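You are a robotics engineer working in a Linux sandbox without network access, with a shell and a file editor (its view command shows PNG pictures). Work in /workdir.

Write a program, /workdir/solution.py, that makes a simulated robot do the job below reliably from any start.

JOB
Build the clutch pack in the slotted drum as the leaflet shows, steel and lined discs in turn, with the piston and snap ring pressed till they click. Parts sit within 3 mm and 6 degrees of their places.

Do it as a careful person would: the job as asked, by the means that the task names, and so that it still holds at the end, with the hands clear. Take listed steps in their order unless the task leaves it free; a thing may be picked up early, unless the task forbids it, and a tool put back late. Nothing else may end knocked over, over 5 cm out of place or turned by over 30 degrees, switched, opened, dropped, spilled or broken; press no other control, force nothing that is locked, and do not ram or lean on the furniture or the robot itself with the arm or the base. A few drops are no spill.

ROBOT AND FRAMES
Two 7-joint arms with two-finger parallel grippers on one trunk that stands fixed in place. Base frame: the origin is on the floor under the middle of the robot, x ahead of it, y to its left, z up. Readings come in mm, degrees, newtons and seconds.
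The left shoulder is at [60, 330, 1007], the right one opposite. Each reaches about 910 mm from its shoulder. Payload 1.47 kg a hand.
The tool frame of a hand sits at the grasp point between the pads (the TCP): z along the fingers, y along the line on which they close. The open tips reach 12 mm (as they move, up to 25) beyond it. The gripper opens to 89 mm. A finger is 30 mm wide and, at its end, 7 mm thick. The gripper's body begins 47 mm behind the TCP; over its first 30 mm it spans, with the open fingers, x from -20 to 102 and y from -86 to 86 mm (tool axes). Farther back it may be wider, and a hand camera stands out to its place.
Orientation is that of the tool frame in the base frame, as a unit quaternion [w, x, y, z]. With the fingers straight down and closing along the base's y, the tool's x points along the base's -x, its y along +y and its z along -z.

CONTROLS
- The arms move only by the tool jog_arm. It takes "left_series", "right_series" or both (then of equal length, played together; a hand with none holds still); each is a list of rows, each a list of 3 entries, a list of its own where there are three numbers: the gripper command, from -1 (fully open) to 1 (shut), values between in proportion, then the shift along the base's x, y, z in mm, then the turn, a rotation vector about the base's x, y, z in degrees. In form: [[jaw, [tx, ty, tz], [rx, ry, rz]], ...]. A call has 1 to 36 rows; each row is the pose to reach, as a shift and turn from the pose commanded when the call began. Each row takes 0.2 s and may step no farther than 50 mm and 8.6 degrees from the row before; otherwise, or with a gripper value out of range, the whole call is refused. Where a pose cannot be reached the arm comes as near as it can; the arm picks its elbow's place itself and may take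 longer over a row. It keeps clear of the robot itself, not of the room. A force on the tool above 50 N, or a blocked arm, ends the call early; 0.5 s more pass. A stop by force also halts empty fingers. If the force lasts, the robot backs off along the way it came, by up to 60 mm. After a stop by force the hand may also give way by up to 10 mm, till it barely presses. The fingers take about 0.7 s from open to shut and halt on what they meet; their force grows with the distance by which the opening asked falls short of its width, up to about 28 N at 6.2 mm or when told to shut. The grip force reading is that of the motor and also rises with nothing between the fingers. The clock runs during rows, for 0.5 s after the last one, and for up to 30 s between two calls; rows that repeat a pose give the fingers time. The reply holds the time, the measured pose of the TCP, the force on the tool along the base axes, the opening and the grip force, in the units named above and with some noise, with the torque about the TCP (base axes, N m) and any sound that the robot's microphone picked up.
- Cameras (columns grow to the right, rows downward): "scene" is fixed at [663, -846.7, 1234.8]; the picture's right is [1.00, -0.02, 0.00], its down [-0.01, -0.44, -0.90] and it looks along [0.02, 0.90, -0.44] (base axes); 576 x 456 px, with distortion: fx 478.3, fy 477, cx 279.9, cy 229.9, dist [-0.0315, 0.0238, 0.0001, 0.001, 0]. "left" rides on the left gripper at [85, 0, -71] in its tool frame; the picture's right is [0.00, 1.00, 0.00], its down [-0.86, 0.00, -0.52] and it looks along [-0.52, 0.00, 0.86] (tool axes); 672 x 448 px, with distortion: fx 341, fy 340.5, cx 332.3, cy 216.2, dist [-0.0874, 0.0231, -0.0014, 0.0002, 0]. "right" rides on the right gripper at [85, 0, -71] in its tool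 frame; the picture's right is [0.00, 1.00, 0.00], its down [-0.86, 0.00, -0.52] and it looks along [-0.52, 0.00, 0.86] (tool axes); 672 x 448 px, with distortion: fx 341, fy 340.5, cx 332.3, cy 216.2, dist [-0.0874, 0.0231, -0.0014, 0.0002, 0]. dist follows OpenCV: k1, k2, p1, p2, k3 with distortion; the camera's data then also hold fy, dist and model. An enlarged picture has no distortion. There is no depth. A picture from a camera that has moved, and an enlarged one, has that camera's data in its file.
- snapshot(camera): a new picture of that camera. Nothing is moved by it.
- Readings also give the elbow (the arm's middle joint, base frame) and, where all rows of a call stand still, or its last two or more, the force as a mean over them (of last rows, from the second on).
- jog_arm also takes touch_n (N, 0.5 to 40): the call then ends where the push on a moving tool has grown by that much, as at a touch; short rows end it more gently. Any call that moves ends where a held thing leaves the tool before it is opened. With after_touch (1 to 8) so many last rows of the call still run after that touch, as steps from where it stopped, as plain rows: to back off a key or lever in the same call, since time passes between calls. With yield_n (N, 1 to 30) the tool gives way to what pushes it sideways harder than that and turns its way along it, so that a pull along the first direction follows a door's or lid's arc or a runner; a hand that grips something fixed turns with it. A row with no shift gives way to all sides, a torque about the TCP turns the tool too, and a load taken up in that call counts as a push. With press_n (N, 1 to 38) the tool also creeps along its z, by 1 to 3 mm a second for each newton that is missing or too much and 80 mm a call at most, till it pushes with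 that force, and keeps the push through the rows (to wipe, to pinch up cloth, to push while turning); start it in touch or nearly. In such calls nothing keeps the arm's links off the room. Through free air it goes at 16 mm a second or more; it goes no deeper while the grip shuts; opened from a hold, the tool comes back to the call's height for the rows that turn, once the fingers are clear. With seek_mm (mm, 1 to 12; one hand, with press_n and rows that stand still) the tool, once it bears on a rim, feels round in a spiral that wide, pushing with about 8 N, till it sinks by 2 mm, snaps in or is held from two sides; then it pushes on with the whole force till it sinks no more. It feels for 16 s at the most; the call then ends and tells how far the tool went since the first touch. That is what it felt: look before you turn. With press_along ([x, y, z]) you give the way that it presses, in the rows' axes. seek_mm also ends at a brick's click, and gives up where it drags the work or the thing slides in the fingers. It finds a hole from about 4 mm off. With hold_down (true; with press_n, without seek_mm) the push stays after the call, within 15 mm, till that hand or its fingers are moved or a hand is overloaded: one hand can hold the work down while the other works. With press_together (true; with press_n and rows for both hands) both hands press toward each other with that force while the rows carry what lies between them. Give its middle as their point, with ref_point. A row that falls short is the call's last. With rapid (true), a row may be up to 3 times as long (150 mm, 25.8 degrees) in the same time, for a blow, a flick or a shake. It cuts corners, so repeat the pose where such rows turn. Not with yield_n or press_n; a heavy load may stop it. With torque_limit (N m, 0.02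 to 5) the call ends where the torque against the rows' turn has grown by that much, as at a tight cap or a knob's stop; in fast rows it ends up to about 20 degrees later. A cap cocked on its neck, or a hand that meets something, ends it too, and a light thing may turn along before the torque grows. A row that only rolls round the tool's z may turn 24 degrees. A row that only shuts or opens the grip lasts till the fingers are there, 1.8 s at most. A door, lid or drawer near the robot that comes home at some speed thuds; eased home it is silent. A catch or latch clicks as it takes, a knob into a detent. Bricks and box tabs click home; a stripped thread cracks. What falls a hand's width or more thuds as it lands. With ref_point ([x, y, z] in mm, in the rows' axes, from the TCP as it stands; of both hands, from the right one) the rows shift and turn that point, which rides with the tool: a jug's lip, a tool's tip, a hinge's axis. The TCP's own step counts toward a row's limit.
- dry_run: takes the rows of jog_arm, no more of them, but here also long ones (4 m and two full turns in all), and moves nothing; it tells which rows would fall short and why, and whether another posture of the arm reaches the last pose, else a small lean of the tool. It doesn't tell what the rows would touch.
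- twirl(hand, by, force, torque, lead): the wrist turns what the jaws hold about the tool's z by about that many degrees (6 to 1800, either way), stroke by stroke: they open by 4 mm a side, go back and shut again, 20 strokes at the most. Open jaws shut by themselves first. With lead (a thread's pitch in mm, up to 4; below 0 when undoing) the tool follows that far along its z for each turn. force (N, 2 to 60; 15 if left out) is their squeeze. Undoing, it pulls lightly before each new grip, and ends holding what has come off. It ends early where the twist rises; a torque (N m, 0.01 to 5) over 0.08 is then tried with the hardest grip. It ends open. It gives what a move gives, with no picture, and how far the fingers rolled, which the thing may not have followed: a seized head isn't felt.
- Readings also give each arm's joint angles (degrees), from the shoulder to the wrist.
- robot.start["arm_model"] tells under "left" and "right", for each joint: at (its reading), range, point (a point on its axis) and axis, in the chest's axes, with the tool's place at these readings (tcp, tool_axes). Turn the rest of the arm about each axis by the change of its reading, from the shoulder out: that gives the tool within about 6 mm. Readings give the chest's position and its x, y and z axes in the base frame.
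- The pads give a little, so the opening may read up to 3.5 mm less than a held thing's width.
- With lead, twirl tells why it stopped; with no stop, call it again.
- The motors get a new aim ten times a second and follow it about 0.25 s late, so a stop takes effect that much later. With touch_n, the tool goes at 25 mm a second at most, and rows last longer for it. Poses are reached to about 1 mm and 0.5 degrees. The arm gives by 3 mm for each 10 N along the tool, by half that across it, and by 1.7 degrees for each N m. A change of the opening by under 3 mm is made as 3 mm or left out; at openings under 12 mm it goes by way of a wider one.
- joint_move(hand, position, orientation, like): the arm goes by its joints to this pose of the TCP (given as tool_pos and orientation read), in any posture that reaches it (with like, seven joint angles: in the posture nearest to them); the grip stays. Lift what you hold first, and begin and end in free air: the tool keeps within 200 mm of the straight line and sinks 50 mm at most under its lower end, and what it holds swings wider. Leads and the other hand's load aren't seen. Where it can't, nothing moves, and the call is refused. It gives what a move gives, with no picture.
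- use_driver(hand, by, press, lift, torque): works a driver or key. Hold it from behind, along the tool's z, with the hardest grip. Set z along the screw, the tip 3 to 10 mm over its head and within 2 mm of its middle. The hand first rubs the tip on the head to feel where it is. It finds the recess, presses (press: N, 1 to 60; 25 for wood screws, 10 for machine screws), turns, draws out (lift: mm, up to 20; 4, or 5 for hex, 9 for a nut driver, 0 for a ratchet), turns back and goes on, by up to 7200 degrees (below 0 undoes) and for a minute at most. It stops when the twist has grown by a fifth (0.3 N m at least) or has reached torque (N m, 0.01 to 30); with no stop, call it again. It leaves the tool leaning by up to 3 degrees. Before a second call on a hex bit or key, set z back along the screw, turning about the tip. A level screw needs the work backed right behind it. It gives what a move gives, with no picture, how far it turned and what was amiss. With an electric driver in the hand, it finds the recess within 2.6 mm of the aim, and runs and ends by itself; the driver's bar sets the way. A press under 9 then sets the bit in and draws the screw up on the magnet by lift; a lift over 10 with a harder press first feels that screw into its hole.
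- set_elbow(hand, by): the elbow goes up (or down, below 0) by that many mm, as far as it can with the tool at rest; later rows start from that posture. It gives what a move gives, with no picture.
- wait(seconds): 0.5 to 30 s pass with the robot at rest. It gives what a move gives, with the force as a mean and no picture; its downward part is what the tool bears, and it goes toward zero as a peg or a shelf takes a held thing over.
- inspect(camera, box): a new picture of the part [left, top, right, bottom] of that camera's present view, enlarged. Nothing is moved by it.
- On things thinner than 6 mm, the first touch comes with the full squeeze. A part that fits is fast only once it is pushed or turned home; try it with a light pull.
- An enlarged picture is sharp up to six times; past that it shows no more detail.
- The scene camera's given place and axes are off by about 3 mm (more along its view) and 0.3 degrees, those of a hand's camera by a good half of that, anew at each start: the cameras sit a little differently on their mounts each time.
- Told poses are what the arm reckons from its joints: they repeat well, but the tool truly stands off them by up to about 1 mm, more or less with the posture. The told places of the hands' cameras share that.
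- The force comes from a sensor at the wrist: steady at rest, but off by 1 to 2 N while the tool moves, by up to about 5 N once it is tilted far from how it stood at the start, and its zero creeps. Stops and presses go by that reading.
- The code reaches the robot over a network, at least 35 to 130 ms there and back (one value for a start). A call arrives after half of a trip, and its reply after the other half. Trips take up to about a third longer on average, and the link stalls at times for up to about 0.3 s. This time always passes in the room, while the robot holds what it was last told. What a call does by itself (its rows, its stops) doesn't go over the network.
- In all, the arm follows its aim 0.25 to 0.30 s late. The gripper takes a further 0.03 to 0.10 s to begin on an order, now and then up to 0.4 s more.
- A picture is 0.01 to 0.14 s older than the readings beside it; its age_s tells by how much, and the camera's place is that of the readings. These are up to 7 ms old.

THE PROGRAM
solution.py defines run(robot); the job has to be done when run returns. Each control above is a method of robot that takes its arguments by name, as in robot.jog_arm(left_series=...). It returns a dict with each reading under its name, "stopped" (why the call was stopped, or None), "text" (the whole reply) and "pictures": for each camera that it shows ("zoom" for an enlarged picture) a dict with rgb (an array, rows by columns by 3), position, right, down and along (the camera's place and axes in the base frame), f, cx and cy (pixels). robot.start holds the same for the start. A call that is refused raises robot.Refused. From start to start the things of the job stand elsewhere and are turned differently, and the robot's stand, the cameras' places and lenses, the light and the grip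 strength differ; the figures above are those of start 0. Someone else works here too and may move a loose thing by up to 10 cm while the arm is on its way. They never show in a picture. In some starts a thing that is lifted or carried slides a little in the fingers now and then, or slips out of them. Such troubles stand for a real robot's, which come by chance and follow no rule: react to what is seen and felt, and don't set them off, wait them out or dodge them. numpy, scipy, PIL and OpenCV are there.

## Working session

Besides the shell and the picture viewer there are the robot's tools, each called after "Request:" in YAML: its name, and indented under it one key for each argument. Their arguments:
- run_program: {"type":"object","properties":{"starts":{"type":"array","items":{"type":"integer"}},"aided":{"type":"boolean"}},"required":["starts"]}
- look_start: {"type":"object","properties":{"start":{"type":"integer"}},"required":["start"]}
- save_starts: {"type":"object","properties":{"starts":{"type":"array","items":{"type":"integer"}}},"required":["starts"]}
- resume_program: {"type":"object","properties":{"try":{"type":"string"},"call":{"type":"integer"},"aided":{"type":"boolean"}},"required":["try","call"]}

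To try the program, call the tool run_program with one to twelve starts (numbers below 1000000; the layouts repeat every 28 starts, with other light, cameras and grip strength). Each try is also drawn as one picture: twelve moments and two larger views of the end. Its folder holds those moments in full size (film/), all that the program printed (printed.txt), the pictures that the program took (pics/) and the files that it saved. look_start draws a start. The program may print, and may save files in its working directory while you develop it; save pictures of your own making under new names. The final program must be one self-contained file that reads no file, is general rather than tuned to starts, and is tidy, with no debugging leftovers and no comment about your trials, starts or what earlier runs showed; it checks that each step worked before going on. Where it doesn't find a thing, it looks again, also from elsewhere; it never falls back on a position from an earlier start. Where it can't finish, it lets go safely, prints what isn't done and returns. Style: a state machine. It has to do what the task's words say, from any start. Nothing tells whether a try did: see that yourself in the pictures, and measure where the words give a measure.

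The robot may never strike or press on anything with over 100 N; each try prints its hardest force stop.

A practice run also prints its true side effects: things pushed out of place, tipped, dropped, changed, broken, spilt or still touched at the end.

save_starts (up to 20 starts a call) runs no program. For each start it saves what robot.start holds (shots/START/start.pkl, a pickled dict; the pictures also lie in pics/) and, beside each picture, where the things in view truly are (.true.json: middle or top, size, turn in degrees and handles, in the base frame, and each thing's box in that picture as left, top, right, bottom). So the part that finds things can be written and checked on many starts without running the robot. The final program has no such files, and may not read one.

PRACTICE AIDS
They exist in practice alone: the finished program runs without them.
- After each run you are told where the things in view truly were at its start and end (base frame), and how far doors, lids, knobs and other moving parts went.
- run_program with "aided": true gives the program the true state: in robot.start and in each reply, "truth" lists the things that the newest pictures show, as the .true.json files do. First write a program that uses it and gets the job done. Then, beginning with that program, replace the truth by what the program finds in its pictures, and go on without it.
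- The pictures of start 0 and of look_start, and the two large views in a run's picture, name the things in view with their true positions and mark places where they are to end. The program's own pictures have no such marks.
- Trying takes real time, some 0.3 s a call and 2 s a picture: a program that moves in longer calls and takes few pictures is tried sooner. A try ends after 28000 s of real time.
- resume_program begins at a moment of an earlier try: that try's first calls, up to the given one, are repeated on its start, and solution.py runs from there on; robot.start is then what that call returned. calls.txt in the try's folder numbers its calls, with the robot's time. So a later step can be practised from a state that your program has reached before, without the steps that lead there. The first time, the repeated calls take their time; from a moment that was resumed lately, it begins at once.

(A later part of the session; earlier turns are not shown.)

```bash
cd /workdir && ls && wc -l src/*.py && cat src/10_geometry.py src/20_parts.py
```

```text
__pycache__
dev
log.txt
mont.py
pics
runs
shots
solution.py
src
start0
tmp
  115 src/10_geometry.py
  226 src/20_parts.py
  217 src/30_vision.py
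   92 src/35_finding.py
   95 src/40_station.py
  162 src/50_planning.py
  106 src/60_hand.py
  368 src/70_job.py
 1381 total
"""Builds the clutch pack in the slotted drum, in the leaflet's order.

Lengths are in mm, angles in degrees, forces in N. Parts are found by fitting their outlines
to the hand cameras' pictures. Discs and the snap ring are carried on fingers spread inside
their bore, the other parts are pinched. The hands lean outwards to reach the drum.
"""
from collections import Counter
from dataclasses import dataclass, field, replace
from functools import cache
from itertools import combinations, product

import cv2
import numpy as np
from scipy.spatial.transform import Rotation

# ---------------------------------------------------------------------------------------------
# Geometry
# ---------------------------------------------------------------------------------------------
UP = np.array([0.0, 0.0, 1.0])


def sin(angle):
    return np.sin(np.radians(angle))


def cos(angle):
    return np.cos(np.radians(angle))


def wrap(angle, period=360.0):
    return (angle + period / 2) % period - period / 2


def unit(v):
    return v / np.maximum(np.linalg.norm(v, axis=-1, keepdims=True), 1e-9)


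def heading(v):
    return np.degrees(np.arctan2(v[..., 1], v[..., 0]))


def turn(vector):
    return Rotation.from_rotvec(vector, degrees=True).as_matrix()


def turn_between(first, second):
    return Rotation.from_matrix(second @ first.T).as_rotvec(degrees=True)


def spin(angle):
    c, s = cos(angle), sin(angle)
    return np.array([[c, s, 0 * c], [-s, c, 0 * c], [0 * c, 0 * c, 0 * c + 1]]).T


def tool_axes(direction, lean):
    """Fingers down, their tips leaning towards direction, with the camera on that side."""
    c, s = cos(lean), sin(lean)
    return spin(direction) @ np.array([[c, 0.0, s], [0.0, -1.0, 0.0], [s, 0.0, -c]])


class Pose:
    """A place c with axes R."""

    def __init__(self, c, R=None):
        self.c = np.array(c, float)
        self.R = np.eye(3) if R is None else R

    def __matmul__(self, other):
        return Pose(self.world(other.c), self.R @ other.R)

    def world(self, points):
        return self.c + np.asarray(points) @ self.R.T

    def local(self, points):
        return (np.asarray(points) - self.c) @ self.R

    def inverse(self):
        return Pose(-self.c @ self.R, self.R.T)

    def shifted(self, by):
        return Pose(self.c + by, self.R)

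    def raised(self, height):
        return self.shifted(UP * height)

    def spun(self, angle):
        return Pose(self.c, self.R @ spin(angle))

    def level(self):
        return Pose(self.c, spin(self.yaw))

    @property
    def tilt(self):
        return float(np.degrees(np.arccos(np.clip(self.R[2, 2], -1, 1))))

    @property
    def yaw(self):
        R = self.R
        return float(np.degrees(np.arctan2(R[1, 0] - R[0, 1], R[0, 0] + R[1, 1])))


def apart(a, b):
    """Level distance of two points."""
    return float(np.linalg.norm((np.asarray(a) - b)[:2]))


def angle_between(a, b):
    return float(np.degrees(np.arccos(np.clip(unit(a) @ unit(b), -1, 1))))


def ring(radius, count, z=0.0):
    angles = np.arange(count) * 360 / count
    return np.column_stack([radius * cos(angles), radius * sin(angles), np.full(count, z)])


# ---------------------------------------------------------------------------------------------
# The parts. Each has its origin in the middle of its top face and x along a lug, tooth or gap.
# An outline has a row for each edge point: place (3), tangent (3), height of the wall under the
# edge, and whether the point tells the part's yaw. The material lies left of the tangent.
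# ---------------------------------------------------------------------------------------------
def arc(radius, z=0.0, wall=0.0, start=0.0, end=360.0, bore=False, telling=False):
    count = max(2, int(abs(end - start) / 360 * np.clip(3.5 * radius, 36, 120)))
    a = start + (np.arange(count) + 0.5) * (end - start) / count
    way, one = (-1.0 if bore else 1.0), np.ones(count)
    return np.column_stack([radius * cos(a), radius * sin(a), z * one, -way * sin(a),
                            way * cos(a), 0 * one, wall * one, telling * one])


def chain(corners, wall=0.0, step=1.6):
    rows = []
    for a, b in zip(np.array(corners, float), np.array(corners[1:], float)):
        count = max(1, int(np.linalg.norm(b - a) / step))
        for share in (np.arange(count) + 0.75) / (count + 0.5):
            rows.append([*(a + share * (b - a)), *unit(b - a), wall, 1.0])
    return np.array(rows)


def around(count, *pieces):
    rows, copies = np.vstack(pieces), []
    for k in range(count):
        R = spin(360 * k / count)
        copies.append(np.column_stack([rows[:, :3] @ R.T, rows[:, 3:6] @ R.T, rows[:, 6:]]))
    return np.vstack(copies)


def lugged_outline(thickness):
    lug = [(43.7, -7.6, 0), (48.9, -7.6, 0), (48.9, 7.6, 0), (43.7, 7.6, 0)]
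    return np.vstack([arc(31.5, 0, thickness, bore=True),
                      around(6, arc(44.3, 0, thickness, 11, 49), chain(lug, thickness))])


def lined_outline():
    tooth = [(30.0, 3.7, -0.4), (26.7, 2.35, -0.4), (26.7, -2.35, -0.4), (30.0, -3.7, -0.4)]
    groove = [chain([(33.5, y, 0), (42.5, y, 0)], step=3) for y in (-0.75, 0.75)]
    return np.vstack([arc(43.4, 0, 2.4), arc(32.2, bore=True),
                      around(12, chain(tooth, step=2), *groove)])


def snap_outline():
    ends = [chain([(r * cos(a), r * sin(a), 0) for r in radii], step=0.8)
            for a, radii in ((12, (37.9, 44.4)), (-12, (44.4, 37.9)))]
    return np.vstack([arc(44.4, 0, 1.5, 14, 346), arc(38, 0, 1.5, 14, 346, bore=True), *ends])


def race_outline():
    roller = [chain([(12.0, y, 0), (15.2, y, 0)]) for y in (-0.8, 0.8)]
    return np.vstack([arc(17.0, 0, 3.5), arc(15.5), arc(10.8), arc(9.3, 0, 3.5, bore=True),
                      around(12, *roller)])


def hub_outline():
    flanks = [(25.4, -4.3, -15.5), (29.3, -2.9, -15.5), (29.3, -0.7, -13), (29.3, 0.7, -13),
              (29.3, 2.9, -15.5), (25.4, 4.3, -15.5)]
    ridge = [chain([(26.2, y, -13), (29, y, -13)], step=1.2) for y in (-0.75, 0.75)]
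    return np.vstack([arc(9.2, bore=True), arc(11.2), arc(18.0), arc(19.0, -1.0),
                      around(12, chain(flanks, step=1.2), *ridge, arc(25.5, -13, 0, 10, 20))])


def drum_outline():
    rims = [arc(r, z, 0, 13, 47) for r, z in ((50.1, 0), (46.8, 0), (45, -2.2))]
    ends = [chain([(45.5, y, z), (49, y, z)], step=1)
            for y, z in ((-10.5, 0), (10.5, 0), (-8.4, -2.2), (8.4, -2.2))]
    sides = [chain([(x, y, -4), (x, y, -32)], step=4) for x in (44.2, 49.3) for y in (-8.4, 8.4)]
    floors = [arc(r, -34, 0, -8, 8, telling=True) for r in (45.1, 50.1)]
    return np.vstack([arc(3.9, -2), arc(7.2, -2), arc(9, -4),
                      around(6, *rims, *ends, *sides, *floors)])


# Least and greatest lightness, redness and yellowness
GREY = (-0.9, -0.13, -0.2), (9, 0.13, 0.2)
BLACK = (-9, -0.16, -9), (-0.9, 0.16, 0.1)
RED = (-9, 0.18, 0.03), (-0.4, 9, 9)
BRASS = (-1.3, -0.05, 0.22), (9, 0.42, 9)
AMBER = (-1.2, -0.02, 0.11), (9, 0.42, 9)
IRON = (-9, -0.15, -0.2), (9, 0.15, 0.22)


@dataclass(eq=False)
class Kind:
    name: str
    outline: np.ndarray
    solids: list            # rings of material: inner radius, outer radius, bottom, top
    circles: tuple          # radii to look for from afar
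    face: tuple             # radii between which the top face has its colour
    colour: tuple
    period: float = 0.0     # symmetry about its axis; 0 when round
    phase: float = 0.0      # yaw that it takes in the drum
    rest: float = 14.0      # usual height of its top face over the bench
    bore: float = 0.0       # radius in which the fingers spread
    boss: tuple = ()        # or what they pinch: radius, bottom, top
    radius: float = field(init=False)
    height: float = field(init=False)

    def __post_init__(self):
        self.radius = max(solid[1] for solid in self.solids)
        self.height = -min(solid[2] for solid in self.solids)


PISTON = Kind("piston", np.vstack([arc(44.3, 0, 16.5), arc(37.9, bore=True), arc(15.9, -3),
                                   arc(12.0, -3, bore=True)]),
              [(37.9, 44.3, -18, 0), (12, 44.3, -18, -12), (11, 16.9, -18, -3)],
              (44.3, 37.9, 14.0), (39, 43), GREY, rest=30, boss=(16.9, -12, -3))
SPRING = Kind("spring pack", np.vstack([arc(29.6, 0, 8.4), arc(17.6, 0, 8.4, bore=True)]),
              [(17.6, 29.6, -9, 0)], (29.6, 17.6), (20, 27), BLACK, period=360, phase=90, rest=21,
              boss=(29.6, -9, 0))
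RACE = Kind("thrust race", race_outline(), [(9.3, 17, -4, 0)], (16.3, 10.2), (12, 15), AMBER,
            period=30, phase=15, rest=16, boss=(17, -4, 0))
STEEL = Kind("steel disc", lugged_outline(2.4), [(31.5, 47, -2.4, 0)], (44.3, 31.5), (34, 42),
             GREY, period=60, bore=31.5)
LINED = Kind("lined disc", lined_outline(), [(26.5, 43.4, -2.4, 0)], (43.4, 32.2), (34, 42),
             RED, period=30, bore=26.7)
BACKING = Kind("backing disc", lugged_outline(4), [(31.5, 47, -4, 0)], (44.3, 31.5), (34, 42),
               BLACK, period=60, rest=16, bore=31.5)
HUB = Kind("hub", hub_outline(), [(9.3, 19, -13, 0), (9.3, 29.5, -33, -13)], (10.2, 18.5),
           (9.9, 10.7), BRASS, period=30, phase=15, rest=42, boss=(19, -13, 0))
SNAP = Kind("snap ring", snap_outline(), [(37.9, 44.4, -2, 0)], (44.4, 37.9), (40, 42.5), BRASS,
            period=360, bore=37.9)
DRUM = Kind("drum", drum_outline(), [(45, 50, -72, 0), (0, 9, -72, -2), (0, 50, -72, -49)],
            (50, 46.5, 7.2, 3.9), (48, 49.5), IRON, period=60, rest=77)
LOOSE_KINDS = (PISTON, SPRING, RACE, STEEL, LINED, BACKING, HUB, SNAP)
LEAFLET_ORDER = (PISTON, SPRING, RACE) + (STEEL, LINED) * 4 + (BACKING, HUB, SNAP)


@dataclass(eq=False)
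class Thing:
    kind: Kind
    pose: Pose
    score: float = 0.0

    def core(self):
        """Points along the middle of its material."""
        return self.pose.world(np.vstack([ring((r0 + r1) / 2, 36, (z0 + z1) / 2)
                                          for r0, r1, z0, z1 in self.kind.solids]))

    def lowest(self):
        return self.pose.world(ring(self.kind.radius, 24, -self.kind.height))[:, 2].min()

    def distance(self, points):
        """Signed distance of points from its material."""
        p = self.pose.local(points)
        r, z = np.hypot(p[..., 0], p[..., 1]), p[..., 2]
        nearest = np.inf
        for r0, r1, z0, z1 in self.kind.solids:
            across = np.maximum(r0 - r, r - r1) if r0 else r - r1
            along = np.maximum(z0 - z, z - z1)
            outside = np.hypot(np.maximum(across, 0), np.maximum(along, 0))
            nearest = np.minimum(nearest, outside + np.minimum(np.maximum(across, along), 0))
        return nearest

    def hides(self, points, eye, margin=0.0):
        """Which points it hides from an eye."""
        p, e = self.pose.local(points), self.pose.local(eye)
        slope = (e - p)[:, :2] / np.maximum(e[2] - p[:, 2:], 1e-3)
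        hidden = np.zeros(len(p), bool)
        for r0, r1, z0, z1 in self.kind.solids:
            low, high = np.maximum(z0 - p[:, 2], 1.0), z1 - p[:, 2]
            radii = [np.linalg.norm(p[:, :2] + slope * (low + k * (high - low))[:, None], axis=1)
                     for k in (0, 0.25, 0.5, 0.75, 1)]
            hidden |= ((high > 1.0) & (np.max(radii, 0) > r0 - margin)
                       & (np.min(radii, 0) < r1 + margin))
        return hidden


# ---------------------------------------------------------------------------------------------
# The hand, in tool axes
# ---------------------------------------------------------------------------------------------
FULL_OPEN = 89.0
PAD_HALF, PAD_THICK = 15.0, 7.3
CAMERA_PLACE = np.array([85.0, 0.0, -71.0])
CLEAR_SIGHT = np.array([-0.35, 0.0, 0.937])     # a line of sight that passes the fingers
SHOULDERS = {"left": np.array([60.0, 330.0, 1007.0]), "right": np.array([60.0, -330.0, 1007.0])}
WRIST_TO_TCP, WRIST_OFFSET, FULL_STRETCH = 247.0, 76.0, 645.0


def tip_reach(opening):
    """How far the finger tips lie beyond the TCP; the fingers swing on 55 mm links."""
    return np.sqrt(55.0 ** 2 - (opening / 2 - 9.0) ** 2) - 30.04


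def finger_blocks(opening):
    """Corners of the convex pieces of both fingers: pad, backing, knuckle and outer link."""
    def block(half, profile):
        return np.array([(x, opening / 2 + y, tip_reach(opening) - back)
                         for x in (-half, half) for y, back in profile])

    blocks = [block(PAD_HALF, [(0, 0), (PAD_THICK, 0), (PAD_THICK, 38), (0, 38)]),
              block(7.5, [(7, 9), (13.5, 9), (13.5, 38), (7, 38)]),
              block(15, [(3, 37), (14, 37), (17, 43), (14, 72), (0, 72)]),
              block(7.5, [(14, 38), (48, 62), (50, 72), (14, 52)])]
    return blocks + [b * [1, -1, 1] for b in blocks]


@cache
def hand_points(opening, flex=0):
    """Points along the edges of the fingers and of the gripper's body.

    Fingers that spread against something fold in: their roots stand wider by flex than their tips.
    """
    body = np.array([(x, y, -47.0) for x in (-20, 102) for y in (-45, 45)])
    edges = [(a, b) for a, b in combinations(body, 2)]
    for block in finger_blocks(opening):
        near, far = np.split(block, 2)
        edges += [*zip(near, far), *zip(near, np.roll(near, 1, 0)), *zip(far, np.roll(far, 1, 0))]
    steps = [2.5 if max(a[2], b[2]) > -5 else 6.0 for a, b in edges]
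    points = np.vstack([np.linspace(a, b, 2 + int(np.linalg.norm(b - a) / step))
                        for (a, b), step in zip(edges, steps)])
    share = np.minimum((tip_reach(opening) - points[:, 2]) / 38, 1)
    points[:, 1] += np.sign(points[:, 1]) * share * flex / 2
    return points


def finger_outline(opening):
    """The edges of both fingers that stand out against the room in the hand's camera."""
    tip, y = tip_reach(opening), opening / 2 + 0.4
    one = np.vstack([chain([(11, y, tip - 0.7), (-11, y, tip - 0.7)], step=1),
                     chain([(-14.4, y, tip - 5), (-14.4, y, tip - 28)], step=1),
                     chain([(14.45, y + 6.5, tip - 0.55), (14.45, y + 3, tip - 0.55)], step=0.3),
                     chain([(15, y + 7.4, tip - 4), (15, y + 7.4, tip - 16)], step=1)])
    return np.vstack([one, one * [1, -1, 1, 1, -1, 1, 1, 1]])
```

```bash
cd /workdir && cat src/30_vision.py src/35_finding.py
```

```text
# ---------------------------------------------------------------------------------------------
# Vision
# ---------------------------------------------------------------------------------------------
class View:
    """An enlarged (undistorted) picture with its camera, and the fingers that stand in it."""

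    def __init__(self, picture, tool=None, opening=FULL_OPEN, offset=np.zeros(3)):
        self.rgb = np.asarray(picture["rgb"])
        self.f, self.middle = picture["f"], np.array([picture["cx"], picture["cy"]])
        self.axes = np.array([picture[key] for key in ("right", "down", "along")], float)
        self.eye = np.array(picture["position"], float) + (0 if tool is None else tool.R @ offset)
        self.tone = cv2.GaussianBlur(np.log(self.rgb.astype(np.float32) + 14), (0, 0), 0.8)
        self.white = np.percentile(self.tone[::4, ::4, 1], 92)
        self.tool = tool
        self.free = np.zeros(self.rgb.shape[:2], np.uint8)
        self.free[3:-3, 3:-3] = 1
        for block in finger_blocks(opening) if tool is not None else ():
            grown = block + 1.2 * np.sign(block - block.mean(0))
            hull = cv2.convexHull(np.round(self.pixels(tool.world(grown))).astype(np.int32))
            cv2.fillConvexPoly(self.free, hull, 0)

    def pixels(self, points):
        p = (points - self.eye) @ self.axes.T
        return self.middle + self.f * p[..., :2] / np.maximum(p[..., 2:], 1.0)

    def scale(self, point):
        """Pixels to the millimetre at a point."""
        return self.f / max((point - self.eye) @ self.axes[2], 1.0)

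    def onto_level(self, pixels, z):
        rays = np.column_stack([(pixels - self.middle) / self.f, np.ones(len(pixels))]) @ self.axes
        return self.eye + rays * (z - self.eye[2]) / np.minimum(rays[:, 2:], -0.05)

    def sample(self, pixels, picture=None):
        pixels = pixels.astype(np.float32)
        picture = self.tone if picture is None else picture
        return cv2.remap(picture, pixels[..., 0], pixels[..., 1], cv2.INTER_LINEAR)

    def shows(self, points):
        return self.sample(self.pixels(points)[None], self.free)[0] > 0

    def edges_across(self, points, tangents, reach):
        """Edges met on lines across an outline, within reach (mm) of its points.

        Gives the edges' offsets (mm) and strengths (0 to 1), and for each point the direction in
        space whose motion changes the offset.
        """
        scale = self.scale(points.mean(0))
        pixels = self.pixels(points)
        along = unit(self.pixels(points + 0.1 * tangents) - pixels)
        across = np.column_stack([along[:, 1], -along[:, 0]])
        steps = np.arange(-np.ceil(reach * scale) - 2, np.ceil(reach * scale) + 3)
        line = pixels[:, None] + across[:, None] * steps[:, None]
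        side = along[:, None] * np.clip(0.45 * scale, 0.8, 2.0)
        tone = (self.sample(line - side) + self.sample(line) + self.sample(line + side)) / 3
        slope = np.linalg.norm(tone[:, 2:] - tone[:, :-2], axis=2)
        before, here, after = slope[:, :-2], slope[:, 1:-1], slope[:, 2:]
        peak = (here >= before) & (here > after)
        fine = 0.5 * (after - before) / np.maximum(2 * here - before - after, 1e-6)
        offsets = (steps[2:-2] + np.clip(fine, -0.5, 0.5)) / scale
        strengths = peak * here ** 2 / (here ** 2 + 0.11 ** 2)
        p = (points - self.eye) @ self.axes.T
        sway = np.column_stack([across, -(across * p[:, :2]).sum(1) / p[:, 2]])
        return offsets, strengths, (sway * self.f / p[:, 2:] / scale) @ self.axes


def visible_edges(kind, pose, view, screens=()):
    """Points and tangents of the outline that a view should show, and which of them tell yaw."""
    rows = kind.outline
    eye = pose.local(view.eye)
    outward = np.column_stack([rows[:, 4], -rows[:, 3], np.zeros(len(rows))])
    facing = (outward * unit(eye - rows[:, :3])).sum(1)
    feet = rows[rows[:, 6] * facing * view.scale(pose.c) > 2.0].copy()
    feet[:, 2] -= feet[:, 6]
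    rows = np.vstack([rows, feet])
    points, tangents = pose.world(rows[:, :3]), rows[:, 3:6] @ pose.R.T
    seen = view.shows(points) & ~Thing(kind, pose).hides(points, view.eye, -0.8)
    seen &= np.abs((tangents * unit(view.eye - points)).sum(1)) < 0.97
    for screen in screens:
        seen &= ~screen.hides(points, view.eye, 0.8)
    return points[seen], tangents[seen], rows[seen, 7] > 0


def settle(offsets, strengths, jacobian, widths, stiffness):
    """The step that lays an outline on the edges near it, narrowing what counts as near."""
    step = np.zeros(jacobian.shape[1])
    for width in widths:
        pull = strengths * np.exp(-0.5 * ((offsets - (jacobian @ step)[:, None]) / width) ** 2)
        total = pull.sum(1)
        aim = (pull * offsets).sum(1) / (total + 1e-9)
        weighted = jacobian * (total / (total + 0.25))[:, None]
        step = np.linalg.solve(weighted.T @ jacobian + np.diag(stiffness), weighted.T @ aim)
    return step


def agreement(kind, pose, views, screens=(), telling_only=False):
    """Share of the outline that lies on edges, and how many of its points are in view."""
    hits = [np.zeros(0)]
    for view in views:
        points, tangents, telling = visible_edges(kind, pose, view, screens)
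        if telling_only:
            points, tangents = points[telling], tangents[telling]
        if len(points):
            width = max(0.3, 0.8 / view.scale(pose.c))
            offsets, strengths, _ = view.edges_across(points, tangents, 2 * width)
            hits.append((strengths * np.exp(-0.5 * (offsets / width) ** 2)).max(1))
    hits = np.concatenate(hits)
    return float(hits.sum() / (len(hits) + 10)), len(hits)


def fit(kind, pose, views, widths, screens=(), free="xyztw", round_only=False):
    """Moves a pose till its outline lies on the pictures' edges.

    free names what may change: x, y, z, t(ilt) and w (yaw). With round_only the edges that tell
    the yaw are left out.
    """
    stiffness = np.array([0.05 if key in free else 1e9 for key in "xyzttw"])
    if round_only or not kind.outline[:, 7].any():
        stiffness[5] = 1e9
    for width in widths:
        reach = 2.5 * width + 0.3
        found = []
        for view in views:
            points, tangents, telling = visible_edges(kind, pose, view, screens)
            if round_only:
                points, tangents = points[~telling], tangents[~telling]
            if len(points) > 10:
                offsets, strengths, sway = view.edges_across(points, tangents, reach)
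                best = np.argsort(-strengths * np.exp(-0.1 * (offsets / width) ** 2), 1)[:, :4]
                turning = np.cross(points - pose.c, sway) @ pose.R / kind.radius
                found.append((np.take_along_axis(offsets, best, 1)[:, :3],
                              np.take_along_axis(strengths, best, 1)[:, :3],
                              np.hstack([sway, turning])))
        if not found:
            break
        offsets, strengths, jacobian = (np.vstack(column) for column in zip(*found))
        step = settle(offsets, strengths, jacobian, width * np.linspace(1, 0.7, 4),
                      stiffness + 0.3 * width ** 2)
        pose = Pose(pose.c + step[:3], pose.R @ turn(np.degrees(step[3:] / kind.radius)))
    return pose


def best_yaw(kind, pose, views, screens=()):
    """The pose turned about its own axis to where lugs, teeth or gap show."""
    if not kind.outline[:, 7].any():
        return pose
    if kind is SNAP:
        angles = np.arange(0, 360, 2.0)
        points = pose.world(ring(41.2, len(angles)))
        votes = np.zeros(len(angles))
        for view in views:
            seen = view.shows(points) & ~np.any([s.hides(points, view.eye, 1) for s in screens], 0)
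            tone = view.sample(view.pixels(points)[None])[0]
            yellow = tone[:, :2].mean(1) - tone[:, 2]
            if seen.sum() > 30:
                votes += seen * np.clip(np.median(yellow[seen]) - yellow - 0.2, -0.2, 0.3)
        gap = sum(np.roll(votes, k) for k in range(-5, 6))
        return pose.spun(angles[np.argmax(gap)])
    angles = np.arange(0, kind.period, 2.0) - kind.period / 2
    scores = [agreement(kind, pose.spun(a), views, screens, True)[0] for a in angles]
    return pose.spun(angles[np.argmax(scores)])


COARSE, FINE = (2.5, 1.6, 1.0, 0.6), (0.8, 0.5, 0.3, 0.2)


def refine(kind, pose, views, screens=(), free="xyztw"):
    """A close fit from a pose that is good to about a millimetre and a few degrees."""
    pose = fit(kind, pose, views, (1.2,) + FINE, screens, free)
    return Thing(kind, pose, agreement(kind, pose, views, screens)[0])


def locate(kind, pose, views, screens=(), tilts=(13.0,)):
    """A close fit from a rough place, whatever the tilt and yaw."""
    free = "xyzw" if kind is DRUM else "xyztw"
    ray = unit(np.mean([unit(view.eye - pose.c) for view in views], 0))
    starts = [pose.shifted(ray * depth) for depth in (0, -7, 7)]
    for tilt in tilts if "t" in free else ():
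        starts += [Pose(pose.c, turn([tilt * cos(a), tilt * sin(a), 0]) @ pose.level().R)
                   for a in range(0, 360, 60)]
    fits = [fit(kind, start, views, COARSE, screens, free, True) for start in starts]
    fits.sort(key=lambda p: -round_agreement(kind, p, views, screens))
    best = None
    for k, rough in enumerate(fits[:3]):
        if any(angle_between(rough.R[:, 2], other.R[:, 2]) < 2 for other in fits[:k]):
            continue
        thing = refine(kind, best_yaw(kind, rough, views, screens), views, screens, free)
        if best is None or thing.score > best.score:
            best = thing
    return best


def round_agreement(kind, pose, views, screens):
    share, count = agreement(kind, pose, views, screens)
    if not kind.period:
        return share
    telling, told = agreement(kind, pose, views, screens, True)
    return (share * (count + 10) - telling * (told + 10)) / (count - told + 10)


def camera_offset(view, opening):
    """Where the camera truly sits against its told place (tool axes), and how well that fits."""
    rows = finger_outline(opening)
    points, tangents = view.tool.world(rows[:, :3]), rows[:, 3:6] @ view.tool.R.T
    light = view.tone.mean(2, keepdims=True).repeat(3, 2)
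    black = np.median(light[view.free == 0])
    silhouette = np.clip(light, black + 0.35, black + 0.85)
    plain = cv2.GaussianBlur(view.rgb.astype(np.float32) / 70, (0, 0), 0.8)
    shift = np.zeros(3)
    for width in (3, 2, 1.2, 0.6, 0.4, 0.3, 0.2):
        view.tone = silhouette if width > 0.5 else plain
        edges = view.edges_across(points + shift, tangents, 2.5 * width + 0.3)
        shift += settle(*edges, width * np.linspace(1, 0.7, 4), np.full(3, 0.05))
    strengths = view.edges_across(points + shift, tangents, 0.5)[1]
    return -shift @ view.tool.R, float(strengths.max(1).mean())


GLARE = np.log(250 + 14)        # tone at which a colour is washed out


def coloured_like(kind, tones):
    """Which tones (0 for a picture's brightest parts) have the colour of the kind's top face."""
    red, green, blue = np.moveaxis(tones, -1, 0)
    colours = np.stack([green, red - green, green - blue], -1)
    return np.all((colours > kind.colour[0]) & (colours < kind.colour[1]), -1)


def colour_share(thing, views, screens=()):
    """Share of the top face, as far as it is in view, that has the right colour."""
    points = thing.pose.world(np.vstack([ring(r, 90) for r in np.linspace(*thing.kind.face, 3)]))
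    right = [np.arange(10) < 5]
    for view in views:
        seen = view.shows(points) & ~np.any([s.hides(points, view.eye, 1) for s in screens], 0)
        tones = view.sample(view.pixels(points)[None])[0][seen]
        right.append(coloured_like(thing.kind, tones[tones[:, 0] < GLARE] - view.white))
    return float(np.mean(np.concatenate(right)))


def circle_peaks(view, kind, bench):
    """Places where a view, laid flat at the kind's usual height, shows the kind's circles."""
    z = bench + kind.rest
    rows, columns = view.free.shape
    corners = view.onto_level(np.array([[0, 0], [columns, 0], [0, rows], [columns, rows]]), z)
    low = np.maximum(corners.min(0), view.eye - 400)[:2]
    high = np.minimum(corners.max(0), view.eye + 400)[:2]
    x, y = np.meshgrid(np.arange(low[0], high[0]), np.arange(low[1], high[1]))
    pixels = view.pixels(np.dstack([x, y, np.full(x.shape, z)]))
    tone = view.sample(pixels)
    seen = cv2.erode(view.sample(pixels, view.free), np.ones((5, 5), np.uint8))
    dx, dy = (cv2.Sobel(tone, cv2.CV_32F, *order) / 4 for order in ((1, 0), (0, 1)))
    weight = seen / ((dx * dx + dy * dy).sum(2) + 0.15 ** 2)
    ways = (dx * dx - dy * dy).sum(2) * weight, 2 * (dx * dy).sum(2) * weight

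    reach = int(max(kind.circles)) + 5
    u, v = np.meshgrid(*[np.arange(-reach, reach + 1.0)] * 2)
    radius, twice = np.hypot(u, v), 2 * np.arctan2(v, u)
    rings = sum(np.exp(-0.5 * ((radius - r) / (0.8 + 0.02 * r)) ** 2) / r for r in kind.circles)
    score = sum(cv2.filter2D(way, -1, rings * wave / rings.sum(), borderType=cv2.BORDER_CONSTANT)
                for way, wave in zip(ways, (np.cos(twice), np.sin(twice))))
    face = np.abs(radius - np.mean(kind.face)) < np.ptp(kind.face) / 2 + 0.5
    right = np.float32(seen * coloured_like(kind, tone - view.white))
    score *= np.sqrt(np.abs(cv2.filter2D(right, -1, face / face.sum())))
    peaks = (score == cv2.dilate(score, np.ones((15, 15), np.uint8))) & (score > 0.1)
    return [(s, np.array([a, b, z])) for s, a, b in zip(score[peaks], x[peaks], y[peaks])]


def showing(views, point):
    around_it = point + ring(25, 6)
    return [view for view in views if view.shows(around_it).any()]


def clash(a, b):
    """Whether two things claim the same room."""
    if apart(a.pose.c, b.pose.c) < 9 and abs(a.pose.c[2] - b.pose.c[2]) < 9:
        return True
    return any(np.mean(other.distance(one.core()) < -0.5) > 0.25 for one, other in ((a, b), (b, a)))


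def find_things(views, wanted, bench, known=()):
    """The things besides the known ones that the views show, as many of a kind as wanted."""
    guesses = []
    for kind, count in wanted.items():
        peaks = [peak for view in views for peak in circle_peaks(view, kind, bench)]
        places = []
        for _, place in sorted(peaks, key=lambda peak: -peak[0]):
            if all(apart(place, other) > 10 for other in places):
                places.append(place)
        guesses += [Thing(kind, Pose(place)) for place in places[:7 + 2 * count]]

    found = []

    def has_room(thing):
        return (sum(t.kind is thing.kind for t in found) < wanted[thing.kind]
                and not any(clash(thing, other) for other in [*known, *found]))

    for least_score in (0.6, 0.42):
        fits = []
        for guess in filter(has_room, guesses):
            near = showing(views, guess.pose.c)
            screens = [t for t in [*known, *found] if apart(t.pose.c, guess.pose.c) < 110]
            thing = locate(guess.kind, guess.pose, near, screens)
            if thing.score > least_score and (share := colour_share(thing, near, screens)) > 0.45:
                fits.append((thing.score + 0.2 * share + 0.1 * len(thing.kind.solids), thing))
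        for _, thing in sorted(fits, key=lambda pair: -pair[0]):
            if has_room(thing):
                found.append(thing)
    return found
```

```bash
cd /workdir && cat src/40_station.py src/50_planning.py
```

```text
# ---------------------------------------------------------------------------------------------
# The station: the drum with its kit trays. Its frame sits in the middle of the drum's rim, with
# x away from the robot.
# ---------------------------------------------------------------------------------------------
BENCH_HEIGHT = 750.0
BENCH_TOP, TRAY_TOP, RAIL_TOP = -77.0, -72.5, -65.0
SLOT_HALF, SLOT_FLOOR = 8.4, -34.0
TRAYS = [(-58, 280, 121.5, 188), (-58, -280, 121.5, 188), (-154.5, 0, 36, 76)]
RAIL_PAIRS = [(x, y, 16 if (x, y) == (10, -410) else 26, 42)     # middle, half gap, half length
              for x in (-125, 10) for y in (-410, -280, -150, 150, 280, 410)]
RAIL_PAIRS += [(-155, 38, 17, 28), (-155, -42, 9, 18)]
BLOCKS = np.array([(*tray, TRAY_TOP) for tray in TRAYS] + [(0, 0, 41, 73, RAIL_TOP)]
                  + [(x + side * gap, y, 2.5, half, RAIL_TOP)
                     for x, y, gap, half in RAIL_PAIRS for side in (-1, 1)])
KIT = Kind("trays", np.vstack([chain([(x + i * a, y + j * b, TRAY_TOP) for i, j in
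                                      ((-1, -1), (1, -1), (1, 1), (-1, 1), (-1, -1))], step=8)
                               for x, y, a, b in TRAYS]),
           [(0, 300, -200, -100)], (), (), GREY, period=180)
SEAT_TOPS = [-30.0, -33.0, -29.0] + [-27.6 + 2.4 * k for k in range(8)] + [-6.8, 4.0, -4.8]


class Station:
    def __init__(self, drum, views):
        frame = drum.spun(90)
        trays = fit(KIT, frame, views, (5, 3, 1.5, 0.8), free="xyw")
        self.frame = Pose(frame.c, trays.R) if apart(trays.c, frame.c) < 4 else frame
        self.drum = Thing(DRUM, drum)
        self.stack = []         # what is in the drum, in the drum's frame

    def clearance(self, points, things=()):
        """Least distance of points from the bench, the trays, the drum, the stack and things."""
        p = self.frame.local(points)
        low, high = p.min(0), p.max(0)
        nearest = low[2] - BENCH_TOP
        near = np.all(np.abs(BLOCKS[:, :2] - (low + high)[:2] / 2)
                      < BLOCKS[:, 2:4] + (high - low)[:2] / 2 + 10, 1)
        deep = p[p[:, 2] < RAIL_TOP + 10]
        if len(deep) and near.any():
            blocks = BLOCKS[near, None]
            gaps = np.dstack([np.abs(deep[:, :2] - blocks[..., :2]) - blocks[..., 2:4],
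                              deep[:, 2] - blocks[..., 4]])
            nearest = min(nearest, np.min(np.linalg.norm(np.maximum(gaps, 0), axis=2)
                                          + np.minimum(gaps.max(2), 0)))
        p = self.drum.pose.local(points)
        radius = np.hypot(p[:, 0], p[:, 1])
        near = (radius < DRUM.radius + 10) & (p[:, 2] < 10)
        if near.any():
            p, radius = p[near], radius[near]
            in_slot = np.min([SLOT_HALF - radius * sin(np.abs(wrap(heading(p), 60))),
                              p[:, 2] - SLOT_FLOOR, radius - 20], 0)
            nearest = min(nearest, np.maximum(self.drum.distance(points[near]), in_slot).min(),
                          *[thing.distance(p).min() for thing in self.stack[-6:]])
        middle = points.mean(0)
        for thing in things:
            if apart(thing.pose.c, middle) < 130:
                nearest = min(nearest, thing.distance(points).min())
        return float(nearest)

    def holds(self, pose):
        """Whether a pose lies within the drum's bore."""
        return apart(pose.c, self.frame.c) < 25

    def hover(self, kind):
        """Height of a part's top face at which it passes over the drum."""
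        return self.frame.c[2] + HOVER + max(kind.height, 10)

    def seat(self):
        """Where the next part goes."""
        step = len(self.stack)
        return self.drum.pose.raised(SEAT_TOPS[step]).spun(LEAFLET_ORDER[step].phase)

    def contents(self):
        return [Thing(thing.kind, self.drum.pose @ thing.pose) for thing in self.stack]

    def follow_drum(self, views, screens):
        """The drum has some play in its nest, and each hand sees it a little elsewhere."""
        pose = fit(DRUM, self.drum.pose, views, (1.2,) + FINE, screens, "xyw")
        if (agreement(DRUM, pose, views, screens)[0] > 0.35
                and apart(pose.c, self.drum.pose.c) < 2.5):
            self.drum.pose = pose

    def free_rails(self, kind, things):
        """Places on the trays' rails where a part could be set down."""
        places = [Pose(self.frame.world([x, y, RAIL_TOP + kind.height]), self.drum.pose.R)
                  for x, y, gap, _ in RAIL_PAIRS if 0.45 < gap / kind.radius < 0.7]
        return [place for place in places
                if all(apart(place.c, t.pose.c) > kind.radius + t.kind.radius + 10 for t in things)]


def lies_on(upper, lower):
    rim = lower.pose.world(np.vstack([ring(r, 72, top) for r0, r1, _, top in lower.kind.solids
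                                      for r in (r0 + 1, r1 - 1)]))
    return upper.hides(rim, upper.pose.c + 2000 * UP).sum() > 2


# ---------------------------------------------------------------------------------------------
# Planning: every choice has a cost, which is infinite where it can't be done
# ---------------------------------------------------------------------------------------------
HOVER = 14.0        # of a carried part or the finger tips over the drum's rim


@dataclass(frozen=True, eq=False)
class Grasp:
    side: str
    tool: Pose          # in the part's frame
    meeting: int        # opening at which the fingers meet the part
    coming: int         # openings to ask for
    holding: int
    leaving: int
    cost: float

    def shape(self):
        return hand_points(self.meeting, max(self.holding - self.meeting, 0))


def stretch(side, place, axes):
    """Distance from the shoulder to the wrist."""
    x, y, z = np.einsum("...i,...ij->j...", SHOULDERS[side] - place, axes)
    return np.hypot(z + WRIST_TO_TCP, np.hypot(x, y) - WRIST_OFFSET)


def reach_costs(side, frame, turns, tool, top):
    """Costs of a tool pose, given in a frame, for turns of that frame; also lifted to a height."""
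    spins = frame.R @ spin(turns)
    place, axes = frame.c + spins @ tool.c, spins @ tool.R
    lifted = place + UP * (top - frame.c[2])
    longest = np.maximum(stretch(side, place, axes), stretch(side, lifted, axes))
    direction = heading(axes[..., 0])
    twist = direction - heading(place - SHOULDERS[side])
    costs = (np.maximum(longest - FULL_STRETCH + 15, 0) / 15) ** 2 + (twist / 70) ** 2
    usable = (longest < FULL_STRETCH) & (np.abs(direction) < 89) & (axes[:, 2, 2] < -cos(50))
    return np.where(usable, costs, np.inf)


def room_cost(clearance):
    return 3 * np.exp(-clearance / 0.8) if clearance > 0.25 else np.inf


def with_low_corners_at(x, z, lean, opening):
    """The tool's pose, leaning towards x, with the low corners of its finger tips at x and z."""
    axes = tool_axes(0, lean)
    return Pose(np.array([x, 0, z]) - axes @ [-PAD_HALF, 0, tip_reach(opening)], axes)


def spread_grasps(kind, side, lean):
    """Fingers spread in the bore, with the turns about it at which both find something to hold."""
    slope = max(np.tan(np.radians(lean)), 1e-6)
    for depth in np.arange(3.0, 9.5):
        near, far = -depth * slope, min(2 * PAD_HALF * cos(lean), depth / slope)
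        half = (far - near) / 2
        cost = 0.8 * max(5.5 - depth, 0) ** 2 + 0.04 * lean
        if kind is LINED:
            turns = np.arange(15, 360, 30)      # two teeth bear on each finger's back
            across = min(25.2, np.sqrt(30.3 ** 2 - half ** 2))
            cost += 0.6 * max(12 - half, 0)
        else:
            turns = np.arange(0, 360, 10)
            across = np.sqrt(kind.bore ** 2 - half ** 2)
            if depth - 2 * PAD_HALF * sin(lean) < 2.5:      # the tips' sloping ends bear
                cost += 1.0 + 0.05 * (half - 8) ** 2 + 0.3 * max(depth - 7, 0)
        if kind is SNAP:
            corner = np.degrees(np.arctan2(half, across))
            turns = turns[np.abs(np.abs(wrap(turns + 90, 180)) - corner) > 16]
        meeting = round(2 * (across - PAD_THICK))
        tool = with_low_corners_at(-half - near, -depth, lean, meeting)
        yield Grasp(side, tool, meeting, meeting - 6, meeting + 8, meeting - 5, cost), turns


def pinch_grasps(kind, side, lean):
    radius, bottom, top = kind.boss
    meeting = round(2 * radius)
    leaving = meeting + (2 if kind is SPRING else 5)
    for inset in (PAD_HALF * cos(lean), 10.0, 6.5):
        for depth in np.arange(3.0, -bottom + 4):
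            length = min(depth - inset * np.tan(np.radians(lean)), -bottom) + top
            if length > 2:
                cost = 16 / length - 0.05 * inset + 0.06 * lean
                tool = with_low_corners_at(-inset, -depth, lean, meeting)
                yield (Grasp(side, tool, meeting, meeting + 8, 0, leaving, cost),
                       np.arange(0, 360, 10))


def release_turns(station, kind, seat):
    """The turns about a seat's axis that leave a part sitting equally well."""
    return np.arange(0, 360, kind.period if kind.period and station.holds(seat) else 10)


def plan_release(station, kind, grasp, held, seat, things, earlier=None):
    """Cost, and pose of the tool, of the best way to let a held part go on or just over a seat."""
    greatest_drop = 0 if kind in (PISTON, HUB) else 36 if kind is SPRING else 20
    turns = release_turns(station, kind, seat)
    costs = reach_costs(grasp.side, seat, turns, held.inverse(), station.hover(kind))
    if earlier is not None:
        costs += 5 * (np.abs(wrap(turns - (seat.inverse() @ earlier @ held).yaw)) > 5)
    points = np.vstack([grasp.shape(), hand_points(grasp.leaving - 1)])
    least, best = np.inf, None
    for k in np.argsort(costs):
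        tool, drop = seat.spun(turns[k]) @ held.inverse(), 0.0
        while drop <= greatest_drop and costs[k] + 0.15 * drop < least:
            room = station.clearance(tool.raised(drop).world(points), things)
            cost = costs[k] + 0.15 * drop + room_cost(room)
            if cost < least:
                least, best = cost, tool.raised(drop)
            drop += max(1.0 + drop // 8, np.floor(-room))
    return least, best


def plan_grasp(station, thing, seat, things, sides=tuple(SHOULDERS), spurned=()):
    """The best grasp with which a hand can take a part and put it on a seat, or None."""
    kind, options = thing.kind, []
    period, top = kind.period if kind.period and station.holds(seat) else 10, station.hover(kind)
    for side in sides:
        for lean in range(0, 42, 3):
            for grasp, turns in (spread_grasps if kind.bore else pinch_grasps)(kind, side, lean):
                taking = grasp.cost + reach_costs(side, thing.pose, turns, grasp.tool, top)
                putting = reach_costs(side, seat, np.arange(0, 360, 5), grasp.tool, top)
                putting = putting.reshape(-1, int(period) // 5).min(0)[turns % int(period) // 5]
                options += [(a + b, a, angle, grasp) for a, b, angle in zip(taking, putting, turns)
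                            if a + b < np.inf]
    least, best, releases = np.inf, None, {}
    for bound, cost, angle, grasp in sorted(options, key=lambda option: option[0]):
        key = grasp, angle % period
        if bound >= least:
            break
        if cost + releases.get(key, 0) >= least:
            continue
        tool = Pose(np.zeros(3), spin(angle)) @ grasp.tool
        at = thing.pose @ tool
        coming, meeting = at.world(hand_points(grasp.coming)), at.world(grasp.shape())
        cost += room_cost(min(station.clearance(np.vstack([coming, meeting]), things),
                              thing.distance(coming).min() + 0.8))
        cost += 4 * sum(np.linalg.norm(turn_between(old.R, at.R)) < 14 for old in spurned)
        if cost < least and key not in releases:
            releases[key] = plan_release(station, kind, grasp, tool.inverse(), seat, things)[0]
        if cost + releases.get(key, 0) < least:
            least = cost + releases[key]
            best = replace(grasp, tool=tool, cost=least)
    return best


def plan_press(station, kind, seat):
    """Hand, opening and tool pose that set both finger tips on a diameter of a seated part."""
    opening, level = (24, -3) if kind is PISTON else (72, 0)
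    turns = np.array([a for a in range(0, 360, 10) if abs(wrap(a + 90, 180)) > 25])
    least, best = np.inf, None
    for side, lean in product(SHOULDERS, range(15, 42, 3)):
        tool = with_low_corners_at(0, level, lean, opening)
        costs = 0.05 * lean + reach_costs(side, seat, turns, tool, station.hover(kind))
        for angle, cost in zip(turns, costs):
            if cost < least:
                at = seat.spun(angle) @ tool
                cost += room_cost(station.clearance(at.world(hand_points(opening))))
                if cost < least:
                    least, best = cost, (side, opening, at)
    return best
```

```bash
cd /workdir && cat src/60_hand.py
```

```text
# ---------------------------------------------------------------------------------------------
# An arm with its gripper and camera
# ---------------------------------------------------------------------------------------------
class Hand:
    def __init__(self, robot, side):
        self.robot, self.side = robot, side
        self.read(robot.start)
        self.aim, self.opening = self.pose, self.width
        self.lens = robot.start["pictures"].get(side) or robot.snapshot(camera=side)["pictures"][side]
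        self.mount = self.pose.inverse() @ Pose(self.lens["position"], np.column_stack(
            [self.lens[key] for key in ("right", "down", "along")]))
        self.offset = np.zeros(3)
        self.home = Pose([600, 1.35 * SHOULDERS[side][1], 1030], tool_axes(0, 30))

    def read(self, reply):
        w, x, y, z = reply[self.side + "_orientation"]
        self.pose = Pose(reply[self.side + "_tool_pos"], Rotation.from_quat([x, y, z, w]).as_matrix())
        self.force = np.array(reply[self.side + "_force"])
        self.width = reply[self.side + "_grip_width"]
        self.twisted = np.abs(reply[self.side + "_joint angles"][:5:2]).max() > 50
        self.stopped = bool(reply.get("stopped")) or "out of reach" in reply["text"]
        self.clicked = any(sound in (reply.get("heard") or "") for sound in ("snap", "click"))

    def swing_to(self, goal):
        """Goes to a pose by the joints, ending with the elbow up and the wrist untwisted."""
        x, y, z, w = Rotation.from_matrix(goal.R).as_quat()
        self.read(self.robot.joint_move(hand=self.side, position=goal.c.tolist(),
                                        orientation=[w, x, y, z], like=[0, 0, 0, 100, 0, 70, 0]))
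        self.aim = self.pose

    def play(self, poses, **options):
        jaw = float(np.clip(1 - 2 * self.opening / FULL_OPEN, -1, 1))
        rows = [[jaw, (pose.c - self.aim.c).tolist(), turn_between(self.aim.R, pose.R).tolist()]
                for pose in poses]
        self.read(self.robot.jog_arm(**{self.side + "_series": rows}, **options))
        self.stopped |= np.linalg.norm(self.pose.c - poses[-1].c) > 4 + 1.5 * np.linalg.norm(self.force)
        self.aim = self.pose if self.stopped else poses[-1]
        return not self.stopped

    def move(self, *goals, pace=45.0, **options):
        """Eases from pose to pose, at most pace mm to a row. Tells whether nothing stopped it."""
        poses, last = [], self.aim
        for goal in goals:
            shift, rotation = goal.c - last.c, turn_between(last.R, goal.R)
            count = int(1.5 * max(np.linalg.norm(shift) / pace, np.linalg.norm(rotation) / 8)) + 1
            for share in np.arange(1, count + 1) / count:
                share = share * share * (3 - 2 * share)
                poses.append(Pose(last.c + share * shift, turn(share * rotation) @ last.R))
            last = goal
        poses.append(last)
        return all(self.play(poses[k:k + 36], **options) for k in range(0, len(poses), 36))

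    def set_opening(self, opening):
        self.opening = opening
        self.play([self.aim])

    def sink(self, level, step, most, unloaded):
        """Goes down to a level step by step, giving way sideways, and pushing with at most a
        force. unloaded is the force reading in free air. Ends early at a click."""
        pauses = 0
        while self.pose.c[2] > level + 0.4 and pauses < 5 and not self.clicked:
            push = self.force - unloaded
            sideways = np.linalg.norm(push[:2])
            give = unit(push[:2]) * min(0.2 + 0.15 * sideways, 0.9) * (sideways > 0.6)
            strain = max(push[2], 0.7 * sideways) / most
            down = min(step * max(1 - strain ** 2, 0), self.pose.c[2] - level)
            pauses = pauses + 1 if strain > 0.85 else 0
            if not self.play([self.aim.shifted([*give, -down])]):
                break
        return self.pose.c[2] < level + 0.8

    def relax(self):
        self.move(self.pose, pace=4)

    def picture(self, box):
        rows, columns = self.lens["rgb"].shape[:2]
        box = np.clip(np.round(box), 0, [columns, rows] * 2).astype(int).tolist()
        return self.robot.inspect(camera=self.side, box=box)["pictures"]["zoom"]

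    def look(self, point, radius, opening=None):
        """An enlarged view of what lies within a radius of a point."""
        p = (self.pose @ self.mount).local(point)
        rays = p[:2] / p[2] + np.array([[-1], [1]]) * radius / p[2]
        rays = rays * (1 + self.lens["dist"][0] * np.minimum(rays ** 2, 1))
        box = (self.lens["f"] * rays + [self.lens["cx"], self.lens["cy"]]).ravel()
        return View(self.picture(box), self.pose, opening or self.width, self.offset)

    def calibrate(self):
        """Finds where the camera sits from the open fingers in its picture."""
        picture = self.picture([140, 220, 530, 448])
        offset, quality = camera_offset(View(picture, self.pose, self.width), self.width)
        if quality > 0.85:
            self.offset = offset
        return quality > 0.85

    def pose_to_see(self, point, distance, lean=22):
        """A pose in reach from which the camera looks down on a point."""
        direction = heading(point - SHOULDERS[self.side])
        for lean in range(lean, 60, 3):
            axes = tool_axes(direction, lean)
            pose = Pose(point - axes @ (CAMERA_PLACE + distance * CLEAR_SIGHT), axes)
            if stretch(self.side, pose.c, pose.R) < FULL_STRETCH - 10:
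                break
        return pose
```

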